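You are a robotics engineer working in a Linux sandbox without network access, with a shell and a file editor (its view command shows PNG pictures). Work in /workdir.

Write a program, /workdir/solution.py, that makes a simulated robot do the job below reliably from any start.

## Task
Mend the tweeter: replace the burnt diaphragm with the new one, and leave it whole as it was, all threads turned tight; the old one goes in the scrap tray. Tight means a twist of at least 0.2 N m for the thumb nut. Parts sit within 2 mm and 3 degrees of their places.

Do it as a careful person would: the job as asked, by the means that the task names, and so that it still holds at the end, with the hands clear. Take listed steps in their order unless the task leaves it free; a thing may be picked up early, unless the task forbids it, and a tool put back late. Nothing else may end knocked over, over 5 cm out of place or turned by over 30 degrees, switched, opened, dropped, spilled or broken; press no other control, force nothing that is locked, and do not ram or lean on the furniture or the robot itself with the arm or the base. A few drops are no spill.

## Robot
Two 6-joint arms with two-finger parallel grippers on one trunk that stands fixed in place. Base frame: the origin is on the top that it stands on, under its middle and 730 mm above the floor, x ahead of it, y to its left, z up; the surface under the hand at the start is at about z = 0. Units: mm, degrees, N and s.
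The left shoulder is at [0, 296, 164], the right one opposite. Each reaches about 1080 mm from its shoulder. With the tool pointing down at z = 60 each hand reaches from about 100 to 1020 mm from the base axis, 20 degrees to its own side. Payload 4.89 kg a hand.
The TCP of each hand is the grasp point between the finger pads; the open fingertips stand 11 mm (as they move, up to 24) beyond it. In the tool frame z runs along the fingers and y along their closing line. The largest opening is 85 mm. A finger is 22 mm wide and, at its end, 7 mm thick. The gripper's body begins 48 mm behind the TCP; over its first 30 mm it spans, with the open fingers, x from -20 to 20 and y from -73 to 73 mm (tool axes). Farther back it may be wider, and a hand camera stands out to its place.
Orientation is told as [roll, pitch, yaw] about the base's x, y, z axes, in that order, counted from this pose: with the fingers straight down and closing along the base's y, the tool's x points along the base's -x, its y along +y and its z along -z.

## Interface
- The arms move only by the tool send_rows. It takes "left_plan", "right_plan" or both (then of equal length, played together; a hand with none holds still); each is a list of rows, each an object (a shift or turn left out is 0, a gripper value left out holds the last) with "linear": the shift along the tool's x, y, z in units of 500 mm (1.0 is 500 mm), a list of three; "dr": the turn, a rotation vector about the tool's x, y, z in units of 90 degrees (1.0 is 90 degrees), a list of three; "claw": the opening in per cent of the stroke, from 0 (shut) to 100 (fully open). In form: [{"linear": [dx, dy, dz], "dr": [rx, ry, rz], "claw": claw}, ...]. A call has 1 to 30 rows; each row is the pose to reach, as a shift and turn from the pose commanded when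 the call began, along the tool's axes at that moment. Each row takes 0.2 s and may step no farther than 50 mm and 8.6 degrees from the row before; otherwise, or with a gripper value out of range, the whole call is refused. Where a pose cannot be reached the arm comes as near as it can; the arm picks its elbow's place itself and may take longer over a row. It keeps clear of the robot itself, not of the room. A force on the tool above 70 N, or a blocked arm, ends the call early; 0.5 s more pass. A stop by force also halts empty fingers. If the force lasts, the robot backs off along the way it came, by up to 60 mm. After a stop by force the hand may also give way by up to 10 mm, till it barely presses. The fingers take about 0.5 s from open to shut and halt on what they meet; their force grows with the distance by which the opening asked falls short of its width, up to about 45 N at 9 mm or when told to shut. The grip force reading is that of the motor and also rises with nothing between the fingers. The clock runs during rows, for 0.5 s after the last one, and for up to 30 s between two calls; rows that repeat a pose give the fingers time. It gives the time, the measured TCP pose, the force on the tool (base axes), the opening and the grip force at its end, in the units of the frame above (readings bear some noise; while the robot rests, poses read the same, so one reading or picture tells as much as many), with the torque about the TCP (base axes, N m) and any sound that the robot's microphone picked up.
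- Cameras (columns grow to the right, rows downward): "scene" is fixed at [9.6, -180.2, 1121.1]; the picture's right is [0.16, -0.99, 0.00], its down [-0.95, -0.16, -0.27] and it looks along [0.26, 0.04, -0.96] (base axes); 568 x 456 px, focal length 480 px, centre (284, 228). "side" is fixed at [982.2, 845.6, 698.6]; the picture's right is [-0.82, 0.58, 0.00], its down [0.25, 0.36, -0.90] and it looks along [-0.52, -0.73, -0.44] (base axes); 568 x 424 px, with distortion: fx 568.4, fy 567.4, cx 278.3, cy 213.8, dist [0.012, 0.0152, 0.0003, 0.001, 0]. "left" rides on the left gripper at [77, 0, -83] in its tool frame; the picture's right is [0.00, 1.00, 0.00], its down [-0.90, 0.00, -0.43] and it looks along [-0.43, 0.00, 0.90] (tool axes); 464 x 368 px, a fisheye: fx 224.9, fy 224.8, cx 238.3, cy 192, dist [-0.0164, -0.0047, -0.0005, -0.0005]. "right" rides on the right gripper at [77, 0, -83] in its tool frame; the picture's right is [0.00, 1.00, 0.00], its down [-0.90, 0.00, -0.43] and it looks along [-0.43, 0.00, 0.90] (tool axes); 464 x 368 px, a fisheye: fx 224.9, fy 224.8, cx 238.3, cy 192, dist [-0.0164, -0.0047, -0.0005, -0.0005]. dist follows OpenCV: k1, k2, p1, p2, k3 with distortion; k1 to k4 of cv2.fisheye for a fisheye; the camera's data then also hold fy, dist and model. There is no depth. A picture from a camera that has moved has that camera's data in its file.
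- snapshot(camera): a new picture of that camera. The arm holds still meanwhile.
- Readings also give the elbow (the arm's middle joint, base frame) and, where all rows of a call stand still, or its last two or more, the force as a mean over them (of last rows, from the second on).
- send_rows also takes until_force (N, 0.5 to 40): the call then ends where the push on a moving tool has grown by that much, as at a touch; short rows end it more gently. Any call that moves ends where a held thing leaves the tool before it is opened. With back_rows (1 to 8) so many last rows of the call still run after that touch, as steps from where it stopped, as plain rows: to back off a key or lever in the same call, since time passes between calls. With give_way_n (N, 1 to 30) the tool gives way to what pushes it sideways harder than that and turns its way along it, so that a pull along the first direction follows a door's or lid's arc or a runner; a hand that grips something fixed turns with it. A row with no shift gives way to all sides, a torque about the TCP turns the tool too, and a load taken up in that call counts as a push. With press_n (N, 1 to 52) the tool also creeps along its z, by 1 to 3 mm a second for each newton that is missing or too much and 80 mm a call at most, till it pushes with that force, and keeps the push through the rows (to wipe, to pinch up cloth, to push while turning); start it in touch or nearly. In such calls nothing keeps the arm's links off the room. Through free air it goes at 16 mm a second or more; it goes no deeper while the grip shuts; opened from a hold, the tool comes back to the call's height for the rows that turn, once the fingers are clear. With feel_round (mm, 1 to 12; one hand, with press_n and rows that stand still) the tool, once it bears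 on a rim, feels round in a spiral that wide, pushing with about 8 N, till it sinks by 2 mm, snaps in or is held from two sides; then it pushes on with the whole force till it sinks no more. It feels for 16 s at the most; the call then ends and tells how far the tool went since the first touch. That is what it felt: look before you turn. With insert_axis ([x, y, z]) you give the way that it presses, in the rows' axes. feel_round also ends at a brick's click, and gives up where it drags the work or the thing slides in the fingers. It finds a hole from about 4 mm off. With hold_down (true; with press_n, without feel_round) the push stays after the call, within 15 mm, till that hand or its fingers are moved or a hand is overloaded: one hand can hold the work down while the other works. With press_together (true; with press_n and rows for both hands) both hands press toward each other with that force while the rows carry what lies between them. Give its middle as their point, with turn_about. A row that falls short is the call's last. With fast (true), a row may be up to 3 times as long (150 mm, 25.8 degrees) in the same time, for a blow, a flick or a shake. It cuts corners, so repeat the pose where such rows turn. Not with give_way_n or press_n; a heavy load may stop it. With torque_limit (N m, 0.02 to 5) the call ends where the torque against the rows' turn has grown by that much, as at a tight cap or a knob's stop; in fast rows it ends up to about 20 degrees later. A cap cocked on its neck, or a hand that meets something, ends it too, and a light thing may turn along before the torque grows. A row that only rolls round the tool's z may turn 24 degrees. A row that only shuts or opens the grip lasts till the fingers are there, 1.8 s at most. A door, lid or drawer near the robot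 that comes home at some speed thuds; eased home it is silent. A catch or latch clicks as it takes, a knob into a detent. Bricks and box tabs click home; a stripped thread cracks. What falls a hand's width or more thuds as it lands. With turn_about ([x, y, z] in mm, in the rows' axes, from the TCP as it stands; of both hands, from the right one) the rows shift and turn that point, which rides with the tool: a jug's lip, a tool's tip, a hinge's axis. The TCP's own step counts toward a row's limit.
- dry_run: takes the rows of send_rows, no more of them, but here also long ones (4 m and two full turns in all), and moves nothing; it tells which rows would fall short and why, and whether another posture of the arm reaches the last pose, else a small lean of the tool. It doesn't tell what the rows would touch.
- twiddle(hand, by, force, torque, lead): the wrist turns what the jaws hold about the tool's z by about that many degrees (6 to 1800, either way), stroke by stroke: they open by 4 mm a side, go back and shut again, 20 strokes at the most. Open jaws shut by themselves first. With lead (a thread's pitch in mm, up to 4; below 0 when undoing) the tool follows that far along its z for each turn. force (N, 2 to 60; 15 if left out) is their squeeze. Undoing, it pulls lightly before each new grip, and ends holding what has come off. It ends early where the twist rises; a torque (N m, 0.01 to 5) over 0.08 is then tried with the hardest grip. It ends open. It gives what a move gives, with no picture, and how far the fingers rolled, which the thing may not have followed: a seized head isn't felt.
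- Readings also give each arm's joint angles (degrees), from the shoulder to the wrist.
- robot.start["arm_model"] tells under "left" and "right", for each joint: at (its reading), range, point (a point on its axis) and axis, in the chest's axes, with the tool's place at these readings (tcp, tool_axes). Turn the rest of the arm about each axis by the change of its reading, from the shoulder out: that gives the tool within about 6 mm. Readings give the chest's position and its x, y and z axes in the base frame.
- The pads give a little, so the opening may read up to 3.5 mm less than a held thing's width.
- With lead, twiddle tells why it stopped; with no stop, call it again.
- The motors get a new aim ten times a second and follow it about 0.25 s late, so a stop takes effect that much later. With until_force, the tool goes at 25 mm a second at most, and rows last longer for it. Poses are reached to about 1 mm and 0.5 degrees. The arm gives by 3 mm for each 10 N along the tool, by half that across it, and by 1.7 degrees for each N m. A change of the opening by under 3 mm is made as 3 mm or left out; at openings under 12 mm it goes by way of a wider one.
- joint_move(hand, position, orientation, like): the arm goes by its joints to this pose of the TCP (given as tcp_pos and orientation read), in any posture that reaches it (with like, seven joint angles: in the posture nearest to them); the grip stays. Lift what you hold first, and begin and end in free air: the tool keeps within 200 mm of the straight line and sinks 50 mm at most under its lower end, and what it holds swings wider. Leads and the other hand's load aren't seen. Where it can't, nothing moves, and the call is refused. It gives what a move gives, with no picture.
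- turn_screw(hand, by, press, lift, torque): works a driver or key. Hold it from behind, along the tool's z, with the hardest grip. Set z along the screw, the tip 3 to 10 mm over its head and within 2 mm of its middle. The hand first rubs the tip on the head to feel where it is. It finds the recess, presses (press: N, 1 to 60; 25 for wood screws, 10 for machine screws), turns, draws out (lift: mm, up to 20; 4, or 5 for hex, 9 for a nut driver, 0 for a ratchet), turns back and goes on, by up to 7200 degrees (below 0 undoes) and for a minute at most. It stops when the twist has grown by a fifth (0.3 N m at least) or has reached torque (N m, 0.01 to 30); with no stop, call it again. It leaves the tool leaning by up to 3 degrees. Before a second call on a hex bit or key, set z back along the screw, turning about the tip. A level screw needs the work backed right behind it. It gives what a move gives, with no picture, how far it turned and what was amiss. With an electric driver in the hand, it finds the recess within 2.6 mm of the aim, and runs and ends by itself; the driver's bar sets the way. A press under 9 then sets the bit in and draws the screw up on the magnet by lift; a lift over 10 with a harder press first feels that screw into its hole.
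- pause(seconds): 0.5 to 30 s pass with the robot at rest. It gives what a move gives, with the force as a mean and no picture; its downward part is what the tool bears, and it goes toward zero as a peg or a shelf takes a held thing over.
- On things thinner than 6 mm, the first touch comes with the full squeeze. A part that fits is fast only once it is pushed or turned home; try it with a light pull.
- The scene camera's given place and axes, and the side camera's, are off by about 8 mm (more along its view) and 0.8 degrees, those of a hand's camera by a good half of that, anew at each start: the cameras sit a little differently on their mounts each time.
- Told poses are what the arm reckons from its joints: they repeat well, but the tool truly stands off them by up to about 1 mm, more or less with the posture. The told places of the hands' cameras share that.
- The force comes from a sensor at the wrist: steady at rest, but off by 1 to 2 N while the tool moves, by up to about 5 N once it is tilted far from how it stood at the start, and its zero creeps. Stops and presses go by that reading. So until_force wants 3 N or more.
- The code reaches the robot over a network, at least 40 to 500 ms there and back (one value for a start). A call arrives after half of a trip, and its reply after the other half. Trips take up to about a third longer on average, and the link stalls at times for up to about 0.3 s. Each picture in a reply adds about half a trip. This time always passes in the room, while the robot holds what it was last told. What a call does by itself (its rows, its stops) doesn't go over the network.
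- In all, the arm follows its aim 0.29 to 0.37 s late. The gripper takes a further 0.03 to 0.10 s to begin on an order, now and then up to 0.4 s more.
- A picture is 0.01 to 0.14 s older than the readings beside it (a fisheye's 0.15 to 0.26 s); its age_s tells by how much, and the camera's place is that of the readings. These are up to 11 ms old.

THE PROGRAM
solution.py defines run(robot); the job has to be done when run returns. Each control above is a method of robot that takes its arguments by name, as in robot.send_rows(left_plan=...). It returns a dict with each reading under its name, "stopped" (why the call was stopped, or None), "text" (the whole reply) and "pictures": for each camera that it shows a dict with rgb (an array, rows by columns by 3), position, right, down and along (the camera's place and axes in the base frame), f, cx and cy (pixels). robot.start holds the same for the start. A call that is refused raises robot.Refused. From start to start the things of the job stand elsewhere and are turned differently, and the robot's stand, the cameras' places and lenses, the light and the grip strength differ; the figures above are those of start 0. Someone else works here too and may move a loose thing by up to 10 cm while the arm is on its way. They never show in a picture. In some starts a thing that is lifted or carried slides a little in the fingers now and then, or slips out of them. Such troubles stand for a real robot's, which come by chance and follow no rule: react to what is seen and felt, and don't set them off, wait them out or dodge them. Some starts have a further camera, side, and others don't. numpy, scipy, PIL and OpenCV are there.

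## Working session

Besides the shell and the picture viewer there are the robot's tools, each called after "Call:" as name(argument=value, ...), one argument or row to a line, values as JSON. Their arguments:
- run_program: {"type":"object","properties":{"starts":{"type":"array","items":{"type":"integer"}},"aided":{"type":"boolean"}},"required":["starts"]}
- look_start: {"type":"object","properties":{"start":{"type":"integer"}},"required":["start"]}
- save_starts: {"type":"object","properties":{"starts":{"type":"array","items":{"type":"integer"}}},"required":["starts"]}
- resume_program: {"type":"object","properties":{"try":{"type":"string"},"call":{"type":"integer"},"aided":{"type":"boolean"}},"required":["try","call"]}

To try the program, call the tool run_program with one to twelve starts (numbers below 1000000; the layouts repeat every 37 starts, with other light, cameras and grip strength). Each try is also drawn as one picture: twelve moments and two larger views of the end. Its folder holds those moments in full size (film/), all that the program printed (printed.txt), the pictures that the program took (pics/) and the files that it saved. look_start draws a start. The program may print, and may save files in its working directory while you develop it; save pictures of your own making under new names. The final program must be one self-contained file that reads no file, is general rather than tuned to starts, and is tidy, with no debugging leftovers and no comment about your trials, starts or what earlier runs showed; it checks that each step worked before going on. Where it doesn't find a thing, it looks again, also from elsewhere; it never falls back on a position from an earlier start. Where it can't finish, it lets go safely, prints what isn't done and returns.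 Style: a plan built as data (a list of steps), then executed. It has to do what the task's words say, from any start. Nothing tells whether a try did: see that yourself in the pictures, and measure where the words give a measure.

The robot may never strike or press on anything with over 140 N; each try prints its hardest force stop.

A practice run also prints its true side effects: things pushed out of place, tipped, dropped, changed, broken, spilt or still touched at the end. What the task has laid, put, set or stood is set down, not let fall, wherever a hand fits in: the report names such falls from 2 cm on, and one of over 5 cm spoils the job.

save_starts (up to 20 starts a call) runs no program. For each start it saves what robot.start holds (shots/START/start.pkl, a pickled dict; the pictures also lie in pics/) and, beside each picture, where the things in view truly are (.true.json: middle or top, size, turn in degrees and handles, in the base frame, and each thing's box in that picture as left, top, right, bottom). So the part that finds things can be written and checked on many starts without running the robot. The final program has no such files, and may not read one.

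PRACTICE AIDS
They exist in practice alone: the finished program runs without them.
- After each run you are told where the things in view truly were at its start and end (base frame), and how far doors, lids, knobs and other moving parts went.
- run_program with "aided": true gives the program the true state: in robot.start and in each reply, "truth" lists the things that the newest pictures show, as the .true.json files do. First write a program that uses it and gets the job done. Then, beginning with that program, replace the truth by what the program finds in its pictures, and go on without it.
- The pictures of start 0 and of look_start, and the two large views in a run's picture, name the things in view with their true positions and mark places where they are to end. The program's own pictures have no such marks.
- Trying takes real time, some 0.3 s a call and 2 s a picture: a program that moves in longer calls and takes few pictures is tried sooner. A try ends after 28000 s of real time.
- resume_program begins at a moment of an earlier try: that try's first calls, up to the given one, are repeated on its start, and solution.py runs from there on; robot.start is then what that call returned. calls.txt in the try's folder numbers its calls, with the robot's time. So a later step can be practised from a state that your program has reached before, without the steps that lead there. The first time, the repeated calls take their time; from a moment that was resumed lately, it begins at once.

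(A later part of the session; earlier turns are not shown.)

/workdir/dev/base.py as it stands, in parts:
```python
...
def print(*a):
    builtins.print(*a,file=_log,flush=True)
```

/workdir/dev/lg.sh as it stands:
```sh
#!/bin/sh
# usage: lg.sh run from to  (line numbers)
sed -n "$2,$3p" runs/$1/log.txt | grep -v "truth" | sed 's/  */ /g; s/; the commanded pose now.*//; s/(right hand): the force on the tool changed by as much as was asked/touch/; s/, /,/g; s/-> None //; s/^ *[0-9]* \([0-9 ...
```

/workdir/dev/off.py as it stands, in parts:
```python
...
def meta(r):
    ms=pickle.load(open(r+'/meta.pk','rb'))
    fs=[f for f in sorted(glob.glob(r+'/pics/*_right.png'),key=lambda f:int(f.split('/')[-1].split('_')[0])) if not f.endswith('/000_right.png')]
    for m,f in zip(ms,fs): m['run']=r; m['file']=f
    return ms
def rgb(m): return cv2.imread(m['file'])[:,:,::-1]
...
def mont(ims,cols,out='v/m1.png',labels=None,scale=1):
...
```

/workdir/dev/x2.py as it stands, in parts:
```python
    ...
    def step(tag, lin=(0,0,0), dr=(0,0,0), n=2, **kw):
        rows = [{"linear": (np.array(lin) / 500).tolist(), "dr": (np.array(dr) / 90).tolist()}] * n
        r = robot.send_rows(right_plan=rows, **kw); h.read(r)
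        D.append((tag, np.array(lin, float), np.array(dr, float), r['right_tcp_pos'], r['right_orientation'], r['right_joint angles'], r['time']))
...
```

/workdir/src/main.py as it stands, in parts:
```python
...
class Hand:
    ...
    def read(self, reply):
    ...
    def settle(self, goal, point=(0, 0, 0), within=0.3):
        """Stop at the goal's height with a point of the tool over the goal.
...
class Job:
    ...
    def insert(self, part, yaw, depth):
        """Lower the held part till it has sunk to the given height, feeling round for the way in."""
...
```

Call:
run_program(
  starts=[1003,1006,1008,1011,1016,1022,1026,1030,1031,1035,999,1000],
  aided=true,
)

```text
start 1003: the program ran to its end; ended at 1146 s after 745 calls; force stops 0; side effects: none; picture: runs/019_start1003/film.png
truly, at the start (base frame, mm): tweeter magnet middle [136.0, -103.0, 45.0], turned -100.0 degrees; diaphragm middle [393.0, 177.0, 15.0], turned -90.0 degrees; back cover middle [136.0, -103.0, 73.0], turned -100.0 degrees; thumb nut middle [182.0, -111.0, 96.0], turned -100.0 degrees; thumb nut middle [121.0, -60.0, 96.0], turned -100.0 degrees; thumb nut middle [107.0, -138.0, 96.0], turned -100.0 degrees; scrap top [235.0, 225.0, 4.0], turned -102.0 degrees; tweeter leaflet middle [592.0, 30.0, 133.0], turned -90.0 degrees; white spares tray middle [393.0, 177.0, 8.0], turned -90.0 degrees; red band t-shirt middle [268.0, -488.0, 27.0], its own corners (two of the hem, then the upper outer ends) [[188.0, -450.0, 2.0], [296.0, -590.0, 2.0], [317.0, -529.0, 25.0], [260.0, -394.0, 1.0]], the middle of its top edge [347.0, -509.0, 2.0], 21% lying open; duster middle [411.0, -269.0, 17.0], its own corners [[500.0, -216.0, 1.0], [453.0, -267.0,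 1.0], [425.0, -354.0, 2.0], [423.0, -280.0, 47.0]], 30% lying open
truly, at the end (base frame, mm): tweeter magnet middle [136.0, -103.0, 45.0], turned -100.0 degrees; diaphragm middle [136.0, -103.0, 59.0], turned -100.0 degrees; back cover middle [135.0, -103.0, 73.0], turned -100.0 degrees; thumb nut middle [181.0, -111.0, 96.0], turned 135.0 degrees; thumb nut middle [121.0, -60.0, 96.0], turned 153.0 degrees; thumb nut middle [106.0, -138.0, 96.0], turned 143.0 degrees; burnt diaphragm middle [236.0, 225.0, 15.0], turned -90.0 degrees; scrap top [235.0, 225.0, 4.0], turned -102.0 degrees; duster middle [411.0, -269.0, 17.0], its own corners [[500.0, -216.0, 1.0], [453.0, -267.0, 1.0], [425.0, -354.0, 2.0], [423.0, -280.0, 47.0]], 30% lying open; string wax stick middle [-35.0, 110.0, 28.0], turned 163.0 degrees

start 1006: the program ran to its end; ended at 1200 s after 660 calls; force stops 0; side effects: none; picture: runs/019_start1006/film.png
truly, at the start (base frame, mm): tweeter magnet middle [167.0, -193.0, 45.0], turned -148.0 degrees; diaphragm middle [395.0, 163.0, 15.0], turned -91.0 degrees; back cover middle [167.0, -193.0, 73.0], turned -148.0 degrees; thumb nut middle [191.0, -232.0, 96.0], turned -148.0 degrees; thumb nut middle [189.0, -152.0, 96.0], turned -148.0 degrees; thumb nut middle [121.0, -194.0, 96.0], turned -148.0 degrees; scrap top [202.0, 216.0, 4.0], turned -93.0 degrees; tweeter leaflet middle [594.0, 30.0, 133.0], turned -90.0 degrees; red band t-shirt middle [268.0, -488.0, 27.0], its own corners (two of the hem, then the upper outer ends) [[188.0, -450.0, 2.0], [296.0, -590.0, 2.0], [317.0, -529.0, 25.0], [260.0, -394.0, 1.0]], the middle of its top edge [347.0, -509.0, 2.0], 21% lying open; duster middle [411.0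, -269.0, 17.0], its own corners [[500.0, -216.0, 1.0], [453.0, -267.0, 1.0], [425.0, -354.0, 2.0], [423.0, -280.0, 47.0]], 30% lying open; white spares tray middle [395.0, 163.0, 8.0], turned -91.0 degrees
truly, at the end (base frame, mm): tweeter magnet middle [167.0, -192.0, 45.0], turned -149.0 degrees; diaphragm middle [166.0, -192.0, 59.0], turned -90.0 degrees; back cover middle [166.0, -192.0, 73.0], turned -149.0 degrees; thumb nut middle [190.0, -232.0, 96.0], turned -58.0 degrees; thumb nut middle [189.0, -152.0, 96.0], turned -161.0 degrees; thumb nut middle [121.0, -193.0, 96.0], turned -164.0 degrees; burnt diaphragm middle [203.0, 216.0, 15.0], turned -150.0 degrees; scrap top [202.0, 216.0, 4.0], turned -93.0 degrees; duster middle [411.0, -269.0, 17.0], its own corners [[500.0, -216.0, 1.0], [453.0, -267.0, 1.0], [425.0, -354.0, 2.0], [423.0, -280.0, 47.0]], 30% lying open; red band t-shirt middle [268.0, -488.0, 27.0], its own corners (two of the hem, then the upper outer ends) [[188.0, -450.0, 2.0], [296.0, -590.0, 2.0], [317.0, -529.0, 25.0], [260.0, -394.0, 1.0]], the middle of its top edge [347.0, -509.0, 2.0], 21% lying open

start 1008: the program ran to its end; ended at 1191 s after 745 calls; force stops 0; side effects: none; picture: runs/019_start1008/film.png
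truly, at the start (base frame, mm): tweeter magnet middle [147.0, -18.0, 45.0], turned -57.0 degrees; diaphragm middle [397.0, 165.0, 15.0], turned -95.0 degrees; back cover middle [147.0, -18.0, 73.0], turned -57.0 degrees; thumb nut middle [186.0, 7.0, 96.0], turned -57.0 degrees; thumb nut middle [106.0, 3.0, 96.0], turned -57.0 degrees; thumb nut middle [150.0, -64.0, 96.0], turned -57.0 degrees; scrap top [193.0, 206.0, 4.0], turned -102.0 degrees; tweeter leaflet middle [594.0, 30.0, 133.0], turned -90.0 degrees; duster middle [411.0, -269.0, 17.0], its own corners [[501.0, -216.0, 1.0], [453.0, -267.0, 1.0], [425.0, -354.0, 2.0], [424.0, -280.0, 47.0]], 30% lying open; white spares tray middle [397.0, 165.0, 8.0], turned -95.0 degrees
truly, at the end (base frame, mm): tweeter magnet middle [147.0, -18.0, 45.0], turned -58.0 degrees; diaphragm middle [147.0, -17.0, 59.0], turned -125.0 degrees; back cover middle [147.0, -17.0, 73.0], turned -58.0 degrees; thumb nut middle [186.0, 7.0, 96.0], turned 7.0 degrees; thumb nut middle [106.0, 3.0, 96.0], turned -100.0 degrees; thumb nut middle [149.0, -64.0, 96.0], turned -173.0 degrees; burnt diaphragm middle [193.0, 207.0, 15.0], turned -30.0 degrees; scrap top [193.0, 206.0, 4.0], turned -102.0 degrees; string wax stick middle [-35.0, 110.0, 28.0], turned 163.0 degrees; scrap tray middle [193.0, 206.0, 12.0], turned -102.0 degrees

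start 1011: the program ran to its end; ended at 1116 s after 688 calls; force stops 0; side effects: none; picture: runs/019_start1011/film.png
truly, at the start (base frame, mm): tweeter magnet middle [201.0, 25.0, 45.0], turned -92.0 degrees; diaphragm middle [398.0, 192.0, 15.0], turned -91.0 degrees; back cover middle [201.0, 25.0, 73.0], turned -92.0 degrees; thumb nut middle [247.0, 23.0, 96.0], turned -92.0 degrees; thumb nut middle [180.0, 65.0, 96.0], turned -92.0 degrees; thumb nut middle [177.0, -14.0, 96.0], turned -92.0 degrees; scrap top [178.0, 185.0, 4.0], turned -81.0 degrees; tweeter leaflet middle [588.0, 42.0, 133.0], turned -91.0 degrees; white spares tray middle [398.0, 192.0, 8.0], turned -91.0 degrees; duster middle [411.0, -269.0, 17.0], its own corners [[501.0, -216.0, 1.0], [453.0, -267.0, 1.0], [425.0, -354.0, 2.0], [424.0, -280.0, 47.0]], 30% lying open
truly, at the end (base frame, mm): tweeter magnet middle [201.0, 24.0, 45.0], turned -93.0 degrees; diaphragm middle [201.0, 24.0, 59.0], turned -94.0 degrees; back cover middle [201.0, 24.0, 73.0], turned -93.0 degrees; thumb nut middle [247.0, 21.0, 96.0], turned 153.0 degrees; thumb nut middle [180.0, 65.0, 96.0], turned -35.0 degrees; thumb nut middle [176.0, -14.0, 96.0], turned -29.0 degrees; burnt diaphragm middle [179.0, 185.0, 15.0], turned -90.0 degrees; scrap top [178.0, 185.0, 4.0], turned -81.0 degrees; scrap tray middle [178.0, 185.0, 12.0], turned -81.0 degrees; white spares tray middle [398.0, 192.0, 8.0], turned -91.0 degrees; tweeter leaflet middle [588.0, 42.0, 133.0], turned -91.0 degrees; string wax stick middle [-35.0, 110.0, 28.0], turned 163.0 degrees

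start 1016: the program ran to its end; ended at 1732 s after 1054 calls; force stops 0; side effects: none; picture: runs/019_start1016/film.png
truly, at the start (base frame, mm): tweeter magnet middle [396.0, -37.0, 45.0], turned -109.0 degrees; diaphragm middle [398.0, 162.0, 15.0], turned -87.0 degrees; back cover middle [396.0, -37.0, 73.0], turned -109.0 degrees; thumb nut middle [440.0, -52.0, 96.0], turned -109.0 degrees; thumb nut middle [387.0, 8.0, 96.0], turned -109.0 degrees; thumb nut middle [361.0, -67.0, 96.0], turned -109.0 degrees; scrap top [206.0, 169.0, 4.0], turned -68.0 degrees; tweeter leaflet middle [590.0, 43.0, 133.0], turned -90.0 degrees; white spares tray middle [398.0, 162.0, 8.0], turned -87.0 degrees; duster middle [411.0, -269.0, 17.0], its own corners [[500.0, -216.0, 1.0], [453.0, -267.0, 1.0], [425.0, -354.0, 2.0], [423.0, -280.0, 47.0]], 30% lying open; scrap tray middle [206.0, 169.0, 12.0], turned -68.0 degrees
truly, at the end (base frame, mm): tweeter magnet middle [397.0, -34.0, 45.0], turned -110.0 degrees; diaphragm middle [397.0, -34.0, 59.0], turned -107.0 degrees; back cover middle [397.0, -33.0, 73.0], turned -110.0 degrees; thumb nut middle [440.0, -50.0, 96.0], turned -73.0 degrees; thumb nut middle [389.0, 11.0, 96.0], turned -118.0 degrees; thumb nut middle [361.0, -63.0, 96.0], turned 176.0 degrees; burnt diaphragm middle [207.0, 169.0, 15.0], turned -90.0 degrees; scrap top [206.0, 169.0, 4.0], turned -68.0 degrees; tweeter leaflet middle [590.0, 43.0, 133.0], turned -90.0 degrees; duster middle [411.0, -269.0, 17.0], its own corners [[500.0, -216.0, 1.0], [453.0, -267.0, 1.0], [425.0, -354.0, 2.0], [423.0, -280.0, 47.0]], 30% lying open; white spares tray middle [398.0, 162.0, 8.0], turned -87.0 degrees

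start 1022: the program ran to its end; ended at 1064 s after 647 calls; force stops 0; side effects: none; picture: runs/019_start1022/film.png
truly, at the start (base frame, mm): tweeter magnet middle [294.0, -123.0, 45.0], turned -97.0 degrees; diaphragm middle [402.0, 199.0, 15.0], turned -79.0 degrees; back cover middle [294.0, -123.0, 73.0], turned -97.0 degrees; thumb nut middle [339.0, -129.0, 96.0], turned -97.0 degrees; thumb nut middle [276.0, -81.0, 96.0], turned -97.0 degrees; thumb nut middle [266.0, -160.0, 96.0], turned -97.0 degrees; scrap top [206.0, 171.0, 4.0], turned -119.0 degrees; tweeter leaflet middle [594.0, 30.0, 133.0], turned -90.0 degrees; red band t-shirt middle [268.0, -487.0, 27.0], its own corners (two of the hem, then the upper outer ends) [[188.0, -450.0, 2.0], [296.0, -590.0, 2.0], [317.0, -529.0, 25.0], [260.0, -394.0, 1.0]], the middle of its top edge [347.0, -508.0, 2.0], 21% lying open; duster middle [411.0, -269.0, 17.0], its own corners [[501.0, -216.0, 1.0], [453.0, -267.0, 1.0], [425.0, -354.0, 2.0], [424.0, -280.0, 47.0]], 30% lying open; white spares tray middle [402.0, 199.0, 8.0], turned -79.0 degrees
truly, at the end (base frame, mm): tweeter magnet middle [293.0, -125.0, 45.0], turned -98.0 degrees; diaphragm middle [293.0, -125.0, 59.0], turned -88.0 degrees; back cover middle [292.0, -125.0, 73.0], turned -98.0 degrees; thumb nut middle [338.0, -132.0, 96.0], turned -12.0 degrees; thumb nut middle [276.0, -82.0, 96.0], turned -109.0 degrees; thumb nut middle [264.0, -161.0, 96.0], turned -9.0 degrees; burnt diaphragm middle [206.0, 172.0, 15.0], turned -90.0 degrees; scrap top [206.0, 171.0, 4.0], turned -119.0 degrees; duster middle [411.0, -269.0, 17.0], its own corners [[501.0, -216.0, 1.0], [453.0, -267.0, 1.0],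 [425.0, -354.0, 2.0], [424.0, -280.0, 47.0]], 30% lying open; tweeter leaflet middle [594.0, 30.0, 133.0], turned -90.0 degrees

start 1026: the program ran to its end; ended at 1215 s after 774 calls; force stops 0; side effects: none; picture: runs/019_start1026/film.png
truly, at the start (base frame, mm): tweeter magnet middle [349.0, -60.0, 45.0], turned -136.0 degrees; diaphragm middle [405.0, 160.0, 15.0], turned -90.0 degrees; back cover middle [349.0, -60.0, 73.0], turned -136.0 degrees; thumb nut middle [380.0, -93.0, 96.0], turned -136.0 degrees; thumb nut middle [362.0, -16.0, 96.0], turned -136.0 degrees; thumb nut middle [304.0, -71.0, 96.0], turned -136.0 degrees; scrap top [256.0, 227.0, 4.0], turned -93.0 degrees; tweeter leaflet middle [582.0, 41.0, 133.0], turned -90.0 degrees; white spares tray middle [405.0, 160.0, 8.0], turned -90.0 degrees; duster middle [411.0, -269.0, 17.0], its own corners [[500.0, -216.0, 1.0], [453.0, -267.0, 1.0], [425.0, -354.0, 2.0], [423.0, -280.0, 47.0]], 30% lying open; scrap tray middle [256.0, 227.0, 12.0], turned -93.0 degrees
truly, at the end (base frame, mm): tweeter magnet middle [350.0, -60.0, 45.0], turned -136.0 degrees; diaphragm middle [350.0, -61.0, 59.0], turned -81.0 degrees; back cover middle [350.0, -61.0, 73.0], turned -137.0 degrees; thumb nut middle [381.0, -94.0, 96.0], turned -51.0 degrees; thumb nut middle [363.0, -16.0, 96.0], turned -143.0 degrees; thumb nut middle [305.0, -71.0, 96.0], turned -145.0 degrees; burnt diaphragm middle [257.0, 227.0, 15.0], turned -150.0 degrees; scrap top [256.0, 227.0, 4.0], turned -93.0 degrees; tweeter leaflet middle [582.0, 41.0, 133.0], turned -90.0 degrees; duster middle [411.0, -269.0, 17.0], its own corners [[500.0, -216.0, 1.0], [453.0, -267.0, 1.0], [425.0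, -354.0, 2.0], [423.0, -280.0, 47.0]], 30% lying open; white spares tray middle [405.0, 160.0, 8.0], turned -90.0 degrees

start 1030: the program ran to its end; ended at 584 s after 343 calls; force stops 0; side effects: none; picture: runs/019_start1030/film.png
truly, at the start (base frame, mm): tweeter magnet middle [147.0, -154.0, 45.0], turned -123.0 degrees; diaphragm middle [410.0, 153.0, 15.0], turned -86.0 degrees; back cover middle [147.0, -154.0, 73.0], turned -123.0 degrees; thumb nut middle [186.0, -179.0, 96.0], turned -123.0 degrees; thumb nut middle [150.0, -108.0, 96.0], turned -123.0 degrees; thumb nut middle [106.0, -175.0, 96.0], turned -123.0 degrees; scrap top [208.0, 113.0, 4.0], turned -81.0 degrees; tweeter leaflet middle [594.0, 30.0, 133.0], turned -90.0 degrees; duster middle [411.0, -269.0, 17.0], its own corners [[501.0, -216.0, 1.0], [453.0, -267.0, 1.0], [425.0, -354.0, 2.0], [424.0, -280.0, 47.0]], 30% lying open; red band t-shirt middle [268.0, -487.0, 27.0], its own corners (two of the hem, then the upper outer ends) [[188.0, -450.0, 2.0], [296.0, -590.0, 2.0], [317.0, -529.0, 25.0], [260.0, -394.0, 1.0]], the middle of its top edge [347.0, -508.0, 2.0], 21% lying open; white spares tray middle [410.0, 153.0, 8.0], turned -86.0 degrees
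truly, at the end (base frame, mm): tweeter magnet middle [148.0, -154.0, 45.0], turned -123.0 degrees; diaphragm middle [267.0, -29.0, -18.0], turned 90.0 degrees; clamp ring middle [334.0, 19.0, 7.0], turned -150.0 degrees; back cover middle [317.0, -104.0, 25.0], turned -149.0 degrees; thumb nut middle [212.0, -4.0, 17.0], turned -115.0 degrees; thumb nut middle [227.0, -43.0, 11.0], turned -82.0 degrees; thumb nut middle [278.0, -240.0, 17.0], turned 144.0 degrees; burnt diaphragm middle [209.0, 112.0, 15.0], turned -156.0 degrees; scrap top [208.0, 113.0, 4.0], turned -81.0 degrees; white spares tray middle [410.0, 153.0, 8.0], turned -86.0 degrees; scrap tray middle [208.0, 113.0, 12.0], turned -81.0 degrees; tweeter leaflet middle [594.0, 30.0, 133.0], turned -90.0 degrees; hex key middle [65.0, 290.0, 3.0], turned -86.0 degrees
Stopped: the new diaphragm can't be found.
Not done: fit the new diaphragm; put the ring back; put the cover back; screw on nut 1; screw on nut 2; screw on nut 3; check that nut 1 is tight; check that nut 2 is tight; check that nut 3 is tight; take the hand away.

start 1031: the program ran to its end; ended at 1222 s after 779 calls; force stops 0; side effects: none; picture: runs/019_start1031/film.png
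truly, at the start (base frame, mm): tweeter magnet middle [118.0, -114.0, 45.0], turned -95.0 degrees; diaphragm middle [405.0, 182.0, 15.0], turned -90.0 degrees; back cover middle [118.0, -114.0, 73.0], turned -95.0 degrees; thumb nut middle [163.0, -118.0, 96.0], turned -95.0 degrees; thumb nut middle [98.0, -73.0, 96.0], turned -95.0 degrees; thumb nut middle [91.0, -152.0, 96.0], turned -95.0 degrees; scrap top [241.0, 39.0, 4.0], turned -177.0 degrees; tweeter leaflet middle [594.0, 30.0, 133.0], turned -90.0 degrees; white spares tray middle [405.0, 182.0, 8.0], turned -90.0 degrees; red band t-shirt middle [268.0, -488.0, 27.0], its own corners (two of the hem, then the upper outer ends) [[188.0, -450.0, 2.0], [296.0, -590.0, 2.0], [317.0, -529.0, 25.0], [260.0, -394.0, 1.0]], the middle of its top edge [347.0, -509.0, 2.0], 21% lying open; duster middle [411.0, -269.0, 17.0], its own corners [[500.0, -216.0, 1.0], [453.0, -267.0, 1.0], [425.0, -354.0, 2.0], [423.0, -280.0, 47.0]], 30% lying open; scrap tray middle [241.0, 39.0, 12.0], turned -177.0 degrees
truly, at the end (base frame, mm): tweeter magnet middle [116.0, -115.0, 45.0], turned -96.0 degrees; diaphragm middle [116.0, -115.0, 59.0], turned -91.0 degrees; back cover middle [116.0, -114.0, 73.0], turned -96.0 degrees; thumb nut middle [162.0, -119.0, 96.0], turned 155.0 degrees; thumb nut middle [97.0, -73.0, 96.0], turned 150.0 degrees; thumb nut middle [89.0, -152.0, 96.0], turned 63.0 degrees; burnt diaphragm middle [241.0, 39.0, 15.0], turned -90.0 degrees; scrap top [241.0, 39.0, 4.0], turned -177.0 degrees; scrap tray middle [241.0, 39.0, 12.0], turned -177.0 degrees; string wax stick middle [-35.0, 110.0, 28.0], turned 163.0 degrees; duster middle [411.0, -269.0, 17.0], its own corners [[500.0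, -216.0, 1.0], [453.0, -267.0, 1.0], [425.0, -354.0, 2.0], [423.0, -280.0, 47.0]], 30% lying open

start 1035: the program ran to its end; ended at 434 s after 268 calls; force stops 0; side effects: none; picture: runs/019_start1035/film.png
truly, at the start (base frame, mm): tweeter magnet middle [335.0, -28.0, 45.0], turned -65.0 degrees; diaphragm middle [408.0, 166.0, 15.0], turned -90.0 degrees; back cover middle [335.0, -28.0, 73.0], turned -65.0 degrees; thumb nut middle [377.0, -9.0, 96.0], turned -65.0 degrees; thumb nut middle [297.0, -2.0, 96.0], turned -65.0 degrees; thumb nut middle [331.0, -74.0, 96.0], turned -65.0 degrees; scrap top [237.0, 160.0, 4.0], turned -71.0 degrees; tweeter leaflet middle [594.0, 30.0, 133.0], turned -90.0 degrees; duster middle [411.0, -269.0, 17.0], its own corners [[500.0, -216.0, 1.0], [453.0, -267.0, 1.0], [425.0, -354.0, 2.0], [423.0, -280.0, 47.0]], 30% lying open; white spares tray middle [408.0, 166.0, 8.0], turned -90.0 degrees; scrap tray middle [237.0, 160.0, 12.0], turned -71.0 degrees
truly, at the end (base frame, mm): tweeter magnet middle [335.0, -29.0, 45.0], turned -65.0 degrees; diaphragm middle [408.0, 166.0, 15.0], turned -90.0 degrees; back cover middle [335.0, -30.0, 73.0], turned -65.0 degrees; thumb nut middle [373.0, -167.0, 17.0], turned -59.0 degrees; thumb nut middle [208.0, -95.0, 17.0], turned -153.0 degrees; thumb nut middle [277.0, -160.0, 17.0], turned -57.0 degrees; scrap top [237.0, 160.0, 4.0], turned -71.0 degrees; white spares tray middle [408.0, 166.0, 8.0], turned -90.0 degrees; scrap tray middle [237.0, 160.0, 12.0], turned -71.0 degrees; tweeter leaflet middle [594.0, 30.0, 133.0], turned -90.0 degrees; hex key middle [65.0, 290.0, 3.0], turned -86.0 degrees
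Stopped: the cover can't be found.
Not done: take off the cover; take out the ring; put the burnt diaphragm in the scrap tray; fit the new diaphragm; put the ring back; put the cover back; screw on nut 1; screw on nut 2; screw on nut 3; check that nut 1 is tight; check that nut 2 is tight; check that nut 3 is tight; take the hand away.

start 999: the program ran to its end; ended at 1278 s after 815 calls; force stops 0; side effects: none; picture: runs/019_start999/film.png
truly, at the start (base frame, mm): tweeter magnet middle [210.0, -111.0, 45.0], turned -108.0 degrees; diaphragm middle [395.0, 188.0, 15.0], turned -91.0 degrees; back cover middle [210.0, -111.0, 73.0], turned -108.0 degrees; thumb nut middle [253.0, -126.0, 96.0], turned -108.0 degrees; thumb nut middle [200.0, -66.0, 96.0], turned -108.0 degrees; thumb nut middle [175.0, -142.0, 96.0], turned -108.0 degrees; scrap top [216.0, 189.0, 4.0], turned -53.0 degrees; tweeter leaflet middle [594.0, 27.0, 133.0], turned -89.0 degrees; white spares tray middle [395.0, 188.0, 8.0], turned -91.0 degrees; red band t-shirt middle [268.0, -488.0, 27.0], its own corners (two of the hem, then the upper outer ends) [[188.0, -450.0, 2.0], [296.0, -590.0, 2.0], [317.0, -529.0, 25.0], [260.0, -394.0, 1.0]], the middle of its top edge [347.0, -509.0, 2.0], 21% lying open; duster middle [411.0, -269.0, 17.0], its own corners [[500.0, -216.0, 1.0], [453.0, -267.0, 1.0], [425.0, -354.0, 2.0], [423.0, -280.0, 47.0]], 30% lying open; scrap tray middle [216.0, 189.0, 12.0], turned -53.0 degrees
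truly, at the end (base frame, mm): tweeter magnet middle [207.0, -113.0, 45.0], turned -111.0 degrees; diaphragm middle [207.0, -113.0, 59.0], turned -111.0 degrees; back cover middle [207.0, -113.0, 73.0], turned -110.0 degrees; thumb nut middle [251.0, -129.0, 96.0], turned -120.0 degrees; thumb nut middle [200.0, -67.0, 96.0], turned 144.0 degrees; thumb nut middle [172.0, -142.0, 96.0], turned -122.0 degrees; burnt diaphragm middle [216.0, 188.0, 15.0], turned -90.0 degrees; scrap top [216.0, 189.0, 4.0], turned -53.0 degrees; duster middle [411.0, -269.0, 17.0], its own corners [[500.0, -216.0, 1.0], [453.0, -267.0, 1.0], [425.0, -354.0, 2.0], [423.0, -280.0, 47.0]], 30% lying open; tweeter leaflet middle [594.0, 27.0, 133.0], turned -89.0 degrees

start 1000: the program ran to its end; ended at 1200 s after 691 calls; force stops 0; side effects: none; picture: runs/019_start1000/film.png
truly, at the start (base frame, mm): tweeter magnet middle [211.0, -103.0, 45.0], turned -72.0 degrees; diaphragm middle [401.0, 182.0, 15.0], turned -90.0 degrees; back cover middle [211.0, -103.0, 73.0], turned -72.0 degrees; thumb nut middle [254.0, -89.0, 96.0], turned -72.0 degrees; thumb nut middle [176.0, -72.0, 96.0], turned -72.0 degrees; thumb nut middle [201.0, -148.0, 96.0], turned -72.0 degrees; scrap top [245.0, 187.0, 4.0], turned -95.0 degrees; tweeter leaflet middle [594.0, 30.0, 133.0], turned -90.0 degrees; duster middle [411.0, -269.0, 17.0], its own corners [[501.0, -216.0, 1.0], [453.0, -267.0, 1.0], [425.0, -354.0, 2.0], [424.0, -280.0, 47.0]], 30% lying open; red band t-shirt middle [268.0, -487.0, 27.0], its own corners (two of the hem, then the upper outer ends) [[188.0, -450.0, 2.0], [296.0, -590.0, 2.0], [317.0, -529.0, 25.0], [260.0, -394.0, 1.0]],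 the middle of its top edge [347.0, -508.0, 2.0], 21% lying open; white spares tray middle [401.0, 182.0, 8.0], turned -90.0 degrees
truly, at the end (base frame, mm): tweeter magnet middle [210.0, -102.0, 45.0], turned -73.0 degrees; diaphragm middle [210.0, -101.0, 59.0], turned -73.0 degrees; back cover middle [210.0, -102.0, 73.0], turned -73.0 degrees; thumb nut middle [254.0, -88.0, 96.0], turned -89.0 degrees; thumb nut middle [176.0, -71.0, 96.0], turned 177.0 degrees; thumb nut middle [200.0, -147.0, 96.0], turned -82.0 degrees; burnt diaphragm middle [245.0, 188.0, 15.0], turned -90.0 degrees; scrap top [245.0, 187.0, 4.0], turned -95.0 degrees; duster middle [411.0, -269.0, 17.0], its own corners [[501.0, -216.0, 1.0], [453.0, -267.0, 1.0], [425.0, -354.0, 2.0], [424.0, -280.0, 47.0]], 30% lying open
```

```bash
cd /workdir; cat > dev/sum.py <<'E'
import sys,glob,re
for r in sorted(glob.glob('runs/%s_*'%sys.argv[1])):
    if len(sys.argv)>2 and not any(r.endswith('start'+a) for a in sys.argv[2:]): continue
    L=open(r+'/log.txt').read().split('\n'); step=''; pokes={}; ev=[]; tw=[]; most=None
    for n,l in enumerate(L,1):
        m=re.search(r'===== (.*?) middle',l)
        if m: step=m[1]
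        if 'settle(' in l and step.startswith('refit') and l.count('[')>6 and re.search(r'settle\(\[[^\]]*\], \[',l): pokes[step[6:]]=pokes.get(step[6:],0)+1
        if 'FAILED' in l or 'DROPPED' in l or 'REFUSED' in l or 'Traceback' in l or ('  !' in l and 'as much as was asked' not in l and 'torque against' not in l and 'twist' not in l):
            ev.append('   L%d t%s [%s] %s'%(n,l.split()[1],step,re.sub(r'\s+',' ',l[18:])[:230]))
    print(r[5:],'pokes',' '.join('%s:%d'%(k.replace(' ','')[:4],v) for k,v in pokes.items()), L[-2][:20]); 
    for e in ev[:int(__import__('os').environ.get('N',8))]: print(e)
E
python3 dev/sum.py 019
```

```text
019_start1000 pokes newd:2 ring:5 cove:1 nut1:1 nut2:1 nut3:2  691 1199.4  2760  E
   L481 t794.9 [refit nut 1]  ! stopped in row 13 (right hand): the torque grew by the amount asked; the commanded pose is now the measured one
   L564 t932.2 [refit nut 2]  ! stopped in row 6 (right hand): the torque grew by the amount asked; the commanded pose is now the measured one
   L649 t1080.5 [refit nut 3]  ! stopped in row 13 (right hand): the torque grew by the amount asked; the commanded pose is now the measured one
019_start1003 pokes newd:1 ring:1 cove:1 nut1:1 nut2:4 nut3:1  745 1145.7  2770  E
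   L512 t742.0 [refit nut 1]  ! stopped in row 6 (right hand): the torque grew by the amount asked; the commanded pose is now the measured one
   L607 t894.3 [refit nut 2]  ! stopped in row 6 (right hand): the torque grew by the amount asked; the commanded pose is now the measured one
   L704 t1041.0 [refit nut 3]  ! stopped in row 7 (right hand): the torque grew by the amount asked; the commanded pose is now the measured one
019_start1006 pokes newd:1 ring:1 cove:1 nut1:2 nut2:1 nut3:1  660 1199.6  2821  E
   L471 t797.5 [refit nut 1]  ! stopped in row 13 (right hand): the torque grew by the amount asked; the commanded pose is now the measured one
   L557 t943.3 [refit nut 2]  ! stopped in row 13 (right hand): the torque grew by the amount asked; the commanded pose is now the measured one
   L646 t1094.5 [refit nut 3]  ! stopped in row 11 (right hand): the torque grew by the amount asked; the commanded pose is now the measured one
019_start1008 pokes newd:1 ring:1 cove:1 nut1:1 nut2:1 nut3:2  745 1190.9  2796  E
   L510 t764.2 [refit nut 1]  ! stopped in row 10 (right hand): the torque grew by the amount asked; the commanded pose is now the measured one
   L635 t945.9 [refit nut 2]  ! stopped in row 3 (right hand): the torque grew by the amount asked; the commanded pose is now the measured one
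   L719 t1088.1 [refit nut 3]  ! stopped in row 7 (right hand): the torque grew by the amount asked; the commanded pose is now the measured one
019_start1011 pokes newd:2 ring:1 cove:1 nut1:1 nut2:1 nut3:1  688 1116.0  2689  E
   L481 t732.6 [refit nut 1]  ! stopped in row 10 (right hand): the torque grew by the amount asked; the commanded pose is now the measured one
   L571 t877.7 [refit nut 2]  ! stopped in row 6 (right hand): the torque grew by the amount asked; the commanded pose is now the measured one
   L661 t1014.2 [refit nut 3]  ! stopped in row 7 (right hand): the torque grew by the amount asked; the commanded pose is now the measured one
019_start1016 pokes newd:11 ring:5 cove:1 nut1:11 nut2:3 nut3:46 1054 1731.9  3874  E
   L551 t922.0 [refit nut 1]  ! stopped in row 13 (right hand): the torque grew by the amount asked; the commanded pose is now the measured one
   L641 t1082.1 [refit nut 2]  ! stopped in row 13 (right hand): the torque grew by the amount asked; the commanded pose is now the measured one
   L735 t1229.8 [refit nut 3]  FAILED the nut 3 doesn't go in
   L818 t1349.3 [refit nut 3]  FAILED the nut 3 doesn't go in
   L901 t1486.8 [refit nut 3]  FAILED the nut 3 doesn't go in
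   L983 t1627.6 [refit nut 3]  ! stopped in row 12 (right hand): the torque grew by the amount asked; the commanded pose is now the measured one
019_start1022 pokes newd:1 ring:1 cove:1 nut1:1 nut2:1 nut3:1  647 1064.3  2435  E
   L469 t714.1 [refit nut 1]  ! stopped in row 13 (right hand): the torque grew by the amount asked; the commanded pose is now the measured one
   L547 t839.9 [refit nut 2]  ! stopped in row 11 (right hand): the torque grew by the amount asked; the commanded pose is now the measured one
   L625 t971.2 [refit nut 3]  ! stopped in row 11 (right hand): the torque grew by the amount asked; the commanded pose is now the measured one
019_start1026 pokes newd:15 ring:1 cove:1 nut1:1 nut2:2 nut3:1  774 1215.2  2789  E
   L314 t482.6 [refit new diaphragm]  FAILED the fingers don't have the new diaphragm
   L389 t618.8 [refit new diaphragm]  FAILED the new diaphragm doesn't go in
   L571 t857.4 [refit nut 1]  ! stopped in row 13 (right hand): the torque grew by the amount asked; the commanded pose is now the measured one
   L661 t1001.8 [refit nut 2]  ! stopped in row 13 (right hand): the torque grew by the amount asked; the commanded pose is now the measured one
   L737 t1123.1 [refit nut 3]  ! stopped in row 12 (right hand): the torque grew by the amount asked; the commanded pose is now the measured one
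019_start1030 pokes   343  583.5  1410  E
   L315 t519.0 [refit new diaphragm]  ! heard: thud | stopped in row 5 (right hand): the held thing left the tool; the commanded pose is now the measured one
   L318 t519.0 [refit new diaphragm]  FAILED the hand didn't get to its place (stopped in row 5 (right hand): the held thing left the tool; the commanded pose is now the measured one)
   L323 t522.1 [let_go]  DROPPED new diaphragm at [321.1 8.1] {'name': 'diaphragm', 'centre': [271.0, -17.0, -16.0], 'size': [58.0, 58.0, 23.0], 'yaw': 127.0, 'tilt': 180, 'foot_top_z': [-28.0, -5.0]}
   L344 t542.6 [refit new diaphragm]  FAILED the new diaphragm can't be found
   L366 t562.0 [refit new diaphragm]  FAILED the new diaphragm can't be found
   L388 t581.3 [refit new diaphragm]  FAILED the new diaphragm can't be found
019_start1031 pokes newd:11 ring:2 cove:1 nut1:1 nut2:1 nut3:2  779 1221.8  2879  E
   L552 t845.6 [refit nut 1]  ! stopped in row 6 (right hand): the torque grew by the amount asked; the commanded pose is now the measured one
   L638 t976.7 [refit nut 2]  ! stopped in row 6 (right hand): the torque grew by the amount asked; the commanded pose is now the measured one
   L731 t1127.5 [refit nut 3]  ! stopped in row 6 (right hand): the torque grew by the amount asked; the commanded pose is now the measured one
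019_start1035 pokes   268  433.5  1099  E
   L231 t375.2 [remove cover]  ! stopped in row 3 (right hand): the held thing left the tool; the commanded pose is now the measured one
   L233 t375.2 [remove cover]  FAILED the hand didn't get to its place (stopped in row 3 (right hand): the held thing left the tool; the commanded pose is now the measured one)
   L238 t378.1 [let_go]  DROPPED cover at [335.6 -29.4] {'name': 'back cover', 'centre': [335.0, -30.0, 73.0], 'size': [120.0, 120.0, 49.0], 'yaw': -65.0, 'tilt': 0, 'foot_top_z': [48.0, 98.0]}
   L257 t396.6 [remove cover]  FAILED the cover can't be found
   L277 t414.3 [remove cover]  FAILED the cover can't be found
   L297 t432.1 [remove cover]  FAILED the cover can't be found
019_start999 pokes newd:1 ring:2 cove:1 nut1:12 nut2:3 nut3:20  815 1277.8  2965  E
   L506 t763.9 [refit nut 1]  ! stopped in row 6 (right hand): the torque grew by the amount asked; the commanded pose is now the measured one
   L587 t900.5 [refit nut 2]  ! stopped in row 13 (right hand): the torque grew by the amount asked; the commanded pose is now the measured one
   L675 t1043.9 [refit nut 3]  FAILED the nut 3 doesn't go in
   L763 t1190.6 [refit nut 3]  ! stopped in row 13 (right hand): the torque grew by the amount asked; the commanded pose is now the measured one
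```

```bash
cd /workdir; sed -i "s/'torque against' not in l/'torque grew' not in l/" dev/sum.py; cat > dev/t16.py <<'E'
import sys; sys.path.insert(0,'dev')
from off import *
ms=meta('runs/019_start1030'); ims=[];L=[]
for m in ms:
    if any('dropped' in s for s in m['stack']): ims.append(rgb(m)); L.append(m['step'])
ims.append(cv2.imread(sorted(glob.glob('runs/019_start1030/film/*'))[-1])[:,:,::-1]); L.append('end'); ims[-1]=cv2.resize(ims[-1],(464,368))
mont(ims,2,labels=L,scale=1.3)
E
python3 dev/t16.py; ls runs/019_start1030/film; dev/lg.sh 019_start1030 300 318; echo; dev/lg.sh 019_start1026 296 400 | grep -v "! stopped" | grep -v "settle(.*\], \[" | cut -c1-150 | head -70
```

```text
00_0s.png
01_28s.png
02_60s.png
03_83s.png
04_109s.png
05_144s.png
06_189s.png
07_242s.png
08_302s.png
09_377s.png
10_495s.png
11_584s.png
498 threefold 87.44
498 locate(new diaphragm)
501 find blue 20 base 4.0 score 0.89 [409.21 153.48] [ 2.34 -1.14]
501 reach_for(new diaphragm,0)
502 grip(71) A[0.1 0.8 0.2 0.1] P[485.2,156.8,169.8] O[-0.1,0.1,-0.1] F[-1.04,-0.18,-0.82] T[0.04,-0.17,-0.02] w70.6 gf0
508 settle([409.21 153.48 57. 0. 0. 0. ]) A[ 0.4 0.3 -0.2 0.1] P[408.8,153.2,57.2] O[-0.1,0.1,-0.1] F[-0.2,-0.2,0.0] T[0.03,-0.05,-0.01] w70.6 gf0
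508 find blue 20 base 4.0 score 0.82 [408.48 153.72] [-0.73 0.24]
512 lower(29.00,3,5) -> False A[ 0. -0.1 0.3 0.1] P[409.2,153.6,28.7] O[-0.1,0.1,-0.1] F[-0.9,-0.7,0.3] T[0.12,-0.14,-0.02] w70.6 gf0
513 grip(48.00) A[ 0. -0.1 0. 0.1] P[409.2,153.6,29.0] O[-0.1,0.1,-0.1] F[-0.78,-0.64,1.12] T[0.09,-0.1,-0.01] w57.7 gf31
513 underside [-0.06 0. 25. ]
517 lift(new diaphragm) A[ 0.6 -0.1 0.2 0.1] P[408.6,153.6,169.8] O[-0.1,0.1,-0.1] F[-0.5,-0.4,-0.5] T[0.08,-0.08,-0.03] w57.7 gf31
517 locate_tweeter()
517 locate(tweeter)
519 ! heard: thud | stopped in row 5 (right hand): the held thing left the tool; the commanded pose is now the measured one
519 TROUBLE in locate the hand didn't get to its place (stopped in row 5 (right hand): the held thing left the tool; the commanded pose is now the measured one) A[0. 0. 0
519 TROUBLE in locate_tweeter the hand didn't get to its place (stopped in row 5 (right hand): the held thing left the tool; the commanded pose is now the measured one) A
519 FAILED the hand didn't get to its place (stopped in row 5 (right hand): the held thing left the tool; the commanded pose is now the measured one)

466 ===== refit new diaphragm middle [349.5 -60.33] studs 74.24182286392897
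466 locate_tweeter()
466 locate(tweeter)
469 find pale 36 base 0.0 score 0.98 [349.48 -60.64] [-0.01 -0.31]
469 threefold 74.12
469 locate(new diaphragm)
472 find blue 20 base 4.0 score 0.86 [405.78 159.74] [9.66 5.53]
473 find blue 20 base 4.0 score 0.86 [405.52 159.83] [-0.25 0.1 ]
473 reach_for(new diaphragm,0)
474 grip(71) A[-0.1 -0.2 0.1 0.1] P[477.4,157.1,169.9] O[0.0,0.2,-0.1] F[-0.3,-0.12,0.16] T[0.0,-0.06,-0.02] w70.4 gf0
478 settle([405.52 159.83 57. 0. 0. 0. ]) A[-0.2 0.2 -0.2 0.1] P[405.7,159.6,57.2] O[0.0,0.2,-0.1] F[-0.6,-0.6,-0.3] T[0.07,-0.09,0.0] w70.4 gf0
478 find blue 20 base 4.0 score 0.00 None None
481 lower(29.00,3,5) -> False A[-0.2 0.2 0.4 0.1] P[405.7,159.6,28.6] O[0.0,0.2,-0.1] F[-0.4,-0.6,-0.3] T[0.07,-0.09,0.0] w70.4 gf0
482 grip(48.00) A[-0.3 0.3 -0.2 0.1] P[405.8,159.5,29.2] O[0.0,0.2,-0.1] F[-0.18,-0.48,-0.17] T[0.07,-0.04,0.0] w48.5 gf0
482 FAILED the fingers don't have the new diaphragm
482 ===== let_go middle [349.48 -60.64] studs 74.1184710264206
482 let_go()
483 grip(60.50) A[-0.3 0.3 -0.1 0.1] P[405.8,159.5,29.1] O[0.0,0.2,-0.1] F[-0.12,-0.43,-0.17] T[0.04,-0.03,0.0] w60.4 gf0
487 ===== refit new diaphragm middle [349.48 -60.64] studs 74.1184710264206
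487 locate_tweeter()
487 locate(tweeter)
489 find pale 36 base 0.0 score 0.98 [349.51 -60.49] [0.03 0.15]
489 threefold 74.32
489 locate(new diaphragm)
492 find blue 20 base 4.0 score 0.88 [438.06 157.65] [32.54 -2.18]
493 find blue 20 base 4.0 score 0.87 [438.61 156.91] [ 0.55 -0.73]
493 reach_for(new diaphragm,0)
494 grip(71) A[-0.5 -0.2 0.4 0.1] P[510.1,155.0,169.6] O[0.0,0.2,-0.1] F[-0.78,-0.16,-0.31] T[0.02,-0.13,0.01] w71.2 gf0
498 settle([438.61 156.91 57. 0. 0. 0. ]) A[-0.1 -0.3 0.1 0.1] P[438.7,157.2,56.9] O[0.0,0.2,-0.1] F[-0.3,0.1,-0.1] T[-0.02,-0.07,-0.02] w71.2 gf0
498 find blue 20 base 4.0 score 0.82 [437.43 157.62] [-1.18 0.71]
501 lower(29.00,3,5) -> False A[ 0. -0.4 0. 0.1] P[438.6,157.3,29.0] O[0.0,0.2,-0.1] F[-0.2,0.2,0.9] T[-0.01,-0.04,-0.02] w71.2 gf0
502 grip(48.00) A[ 0. -0.4 -0.5 0.1] P[438.6,157.3,29.5] O[0.0,0.2,-0.1] F[-0.53,-0.03,1.34] T[0.06,-0.08,-0.01] w58.0 gf34
502 underside [-0.1 0. 25.5]
506 lift(new diaphragm) A[ 0.1 -0.2 0.4 0.1] P[438.5,157.1,169.6] O[0.0,0.2,-0.1] F[0.1,-0.4,0.0] T[0.07,0.01,-0.04] w58.0 gf34
506 locate_tweeter()
506 locate(tweeter)
508 find pale 36 base 0.0 score 0.98 [349.3 -60.28] [-0.21 0.21]
508 threefold 74.35
508 between_studs() -> 14.35 A[ 0.3 0.6 -0.1 0.1] P[420.8,-63.9,170.1] O[0.0,0.2,-0.1] F[-0.3,-0.4,-0.1] T[0.04,-0.06,-0.02] w58.0 gf34
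508 insert(new diaphragm,14.35,48)
514 lower(87.50,5,4) -> False A[-0.3 -0.4 -0.2 0.2] P[349.6,-59.9,87.7] O[0.0,0.1,14.1] F[-0.5,-0.5,-0.3] T[0.08,-0.07,-0.01] w58.0 gf34
518 settle([349.3 -60.28 84.5 0. 0. 14.35],[-0.1 0. 25.5]) A[ 0. 0.3 0.1 -0.1] P[349.2,-60.6,84.4] O[0.1,0.1,14.4] F[-0.6,-1.4,-0.2] T[0.21,-0.1,0.01]
521 lower(70.50,1,3) -> True A[-0.7 -0.1 0. -0.1] P[349.9,-60.2,75.8] O[0.1,0.0,14.4] F[0.3,-0.2,-0.2] T[0.1,-0.1,0.0] w58.0 gf34
525 settle([349.1 -60.38 79.5 0. 0. 14.35],[-0.1 0. 25.5]) A[-0.1 -0. -0.7 -0.1] P[349.1,-60.4,80.2] O[0.1,0.1,14.4] F[-0.1,0.1,-0.4] T[-0.01,-0.02,0.
527 lower(70.50,1,3) -> True A[ 0. 0.2 0. -0.1] P[349.0,-60.6,76.1] O[0.1,0.1,14.4] F[-0.3,0.1,-0.2] T[0.04,-0.1,0.01] w58.0 gf34
529 settle([349.1 -59.68 79.5 0. 0. 14.35],[-0.1 0. 25.5]) A[-0.3 -0.1 0.1 -0.1] P[349.3,-59.6,79.4] O[0.1,0.1,14.4] F[-0.5,-0.6,1.1] T[0.1,-0.09,0.01
531 lower(70.50,1,3) -> True A[-0.9 0.2 0. -0.1] P[349.9,-59.9,75.4] O[0.0,0.1,14.4] F[-0.3,-0.3,1.1] T[0.03,-0.13,0.01] w58.0 gf34
534 settle([349. -59.68 79.5 0. 0. 14.35],[-0.1 0. 25.5]) A[ 0.2 -0. -0.5 -0.1] P[348.7,-59.7,80.0] O[0.1,0.1,14.4] F[-0.6,0.0,-0.5] T[0.01,-0.09,0.01
536 lower(70.50,1,3) -> True A[ 0.2 0.2 0. -0.1] P[348.7,-59.9,76.2] O[0.1,0.1,14.4] F[0.5,-0.8,0.5] T[0.13,0.05,0.01] w58.0 gf34
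540 settle([349.7 -60.98 79.5 0. 0. 14.35],[-0.1 0. 25.5]) A[-0.1 -0.1 0.2 -0.1] P[349.7,-60.9,79.3] O[0.0,0.1,14.4] F[0.0,-1.1,-1.0] T[0.17,0.0,-0.02
541 lower(70.50,1,3) -> True A[ 0.1 0.1 0. -0.1] P[349.5,-61.1,76.1] O[0.1,0.1,14.4] F[0.2,0.1,-0.4] T[0.06,0.0,-0.01] w58.0 gf35
544 settle([349.3 -59.38 79.5 0. 0. 14.35],[-0.1 0. 25.5]) A[ 0.1 -0. -0.6 -0.1] P[349.1,-59.4,80.1] O[0.0,0.1,14.4] F[-0.5,-0.2,-0.5] T[0.05,-0.08,-0
546 lower(70.50,1,3) -> True A[ 0. 0.1 0. -0.1] P[349.2,-59.5,76.1] O[0.1,0.1,14.4] F[-0.7,-0.1,0.4] T[0.04,-0.14,-0.01] w58.0 gf35
554 settle([348.4 -60.78 79.5 0. 0. 14.35],[-0.1 0. 25.5]) A[-0.1 -0.2 0.2 -0.1] P[348.4,-60.6,79.3] O[0.0,0.1,14.4] F[0.1,-0.9,-0.6] T[0.14,-0.01,0.0
555 lower(70.50,1,3) -> True A[ 0.1 0.1 0. -0.1] P[348.2,-60.9,76.0] O[0.0,0.1,14.4] F[-0.1,-0.4,0.1] T[0.08,-0.06,0.02] w58.0 gf34
559 settle([350.3 -60.88 79.5 0. 0. 14.35],[-0.1 0. 25.5]) A[-0.1 -0. -0.6 -0.1] P[350.3,-60.9,80.1] O[0.1,0.1,14.4] F[-0.5,0.4,0.7] T[-0.05,-0.07,-0.
561 lower(70.50,1,3) -> True A[-0.1 -0.8 0. -0.1] P[350.3,-60.1,75.3] O[0.1,0.1,14.4] F[0.3,0.5,-0.3] T[0.09,-0.01,-0.02] w58.0 gf34
571 settle([350.2 -60.98 79.5 0. 0. 14.35],[-0.1 0. 25.5]) A[-0. 0.4 -0.3 -0. ] P[350.1,-61.6,79.8] O[0.1,0.1,14.4] F[-1.1,-0.2,-0.2] T[0.04,-0.14,0.0
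572 lower(70.50,1,3) -> True A[-0.1 0.4 0. -0. ] P[350.2,-61.6,76.4] O[0.0,0.1,14.4] F[-0.8,0.3,0.2] T[-0.05,-0.15,0.0] w58.0 gf34
582 settle([348.9 -61.38 79.5 0. 0. 14.35],[-0.1 0. 25.5]) A[ 0.1 0.2 -0. -0.1] P[348.7,-61.6,79.5] O[0.0,0.1,14.4] F[-0.5,-0.3,-0.6] T[0.03,-0.09,-0.
583 lower(70.50,1,3) -> True A[ 0. -0. 0. -0.1] P[348.8,-61.4,76.4] O[0.0,0.1,14.4] F[-0.2,0.1,0.9] T[-0.01,-0.06,-0.03] w58.0 gf34
593 settle([348.1 -60.08 79.5 0. 0. 14.35],[-0.1 0. 25.5]) A[-0.2 0.1 0.2 -0. ] P[348.4,-60.3,79.3] O[0.0,0.0,14.4] F[0.0,-0.2,-0.3] T[0.05,-0.01,-0.0
594 lower(70.50,1,3) -> True A[-0.3 0.2 0. -0. ] P[348.5,-60.4,75.9] O[0.0,0.1,14.4] F[-0.3,0.0,-0.3] T[0.01,-0.1,0.0] w58.0 gf34
604 settle([350.2 -60.78 79.5 0. 0. 14.35],[-0.1 0. 25.5]) A[ 0.1 0.4 -0. -0. ] P[349.9,-61.5,79.5] O[0.1,0.0,14.4] F[-0.6,-0.6,-0.4] T[0.1,-0.12,0.0]
605 lower(70.50,1,3) -> True A[ 0.1 -0.1 0. -0. ] P[349.9,-61.0,76.2] O[0.0,0.1,14.4] F[-0.6,0.2,0.1] T[0.04,-0.08,-0.01] w58.0 gf34
608 settle([349.9 -59.08 79.5 0. 0. 14.35],[-0.1 0. 25.5]) A[ 0. 0.2 -0.5 -0.1] P[349.8,-59.3,80.0] O[0.1,0.0,14.4] F[-0.2,-0.2,0.1] T[0.03,-0.02,0.01
610 lower(70.50,1,3) -> True A[-0.3 0.4 0. -0.1] P[350.1,-59.5,75.2] O[0.0,0.0,14.4] F[0.2,-1.6,-0.2] T[0.08,-0.12,-0.01] w58.0 gf34
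615 settle([348.2 -59.48 79.5 0. 0. 14.35],[-0.1 0. 25.5]) A[ 0. 0.3 -0.3 -0.1] P[348.1,-59.8,79.8] O[0.0,0.0,14.4] F[-0.3,-0.3,-0.6] T[0.04,-0.06,0.0
617 lower(70.50,1,3) -> True A[ 0.1 0.5 0. -0.1] P[348.0,-60.0,76.0] O[0.1,0.0,14.4] F[0.0,-0.8,0.3] T[0.13,-0.05,-0.01] w58.0 gf34
618 TROUBLE in insert the new diaphragm doesn't go in A[-0.8 -0.1 -0.2 -0.1] P[348.9,-59.4,79.7] O[0.1,0.0,14.4] F[0.2,-0.8,-0.4] T[0.12,0.0,-0.01] w5
```

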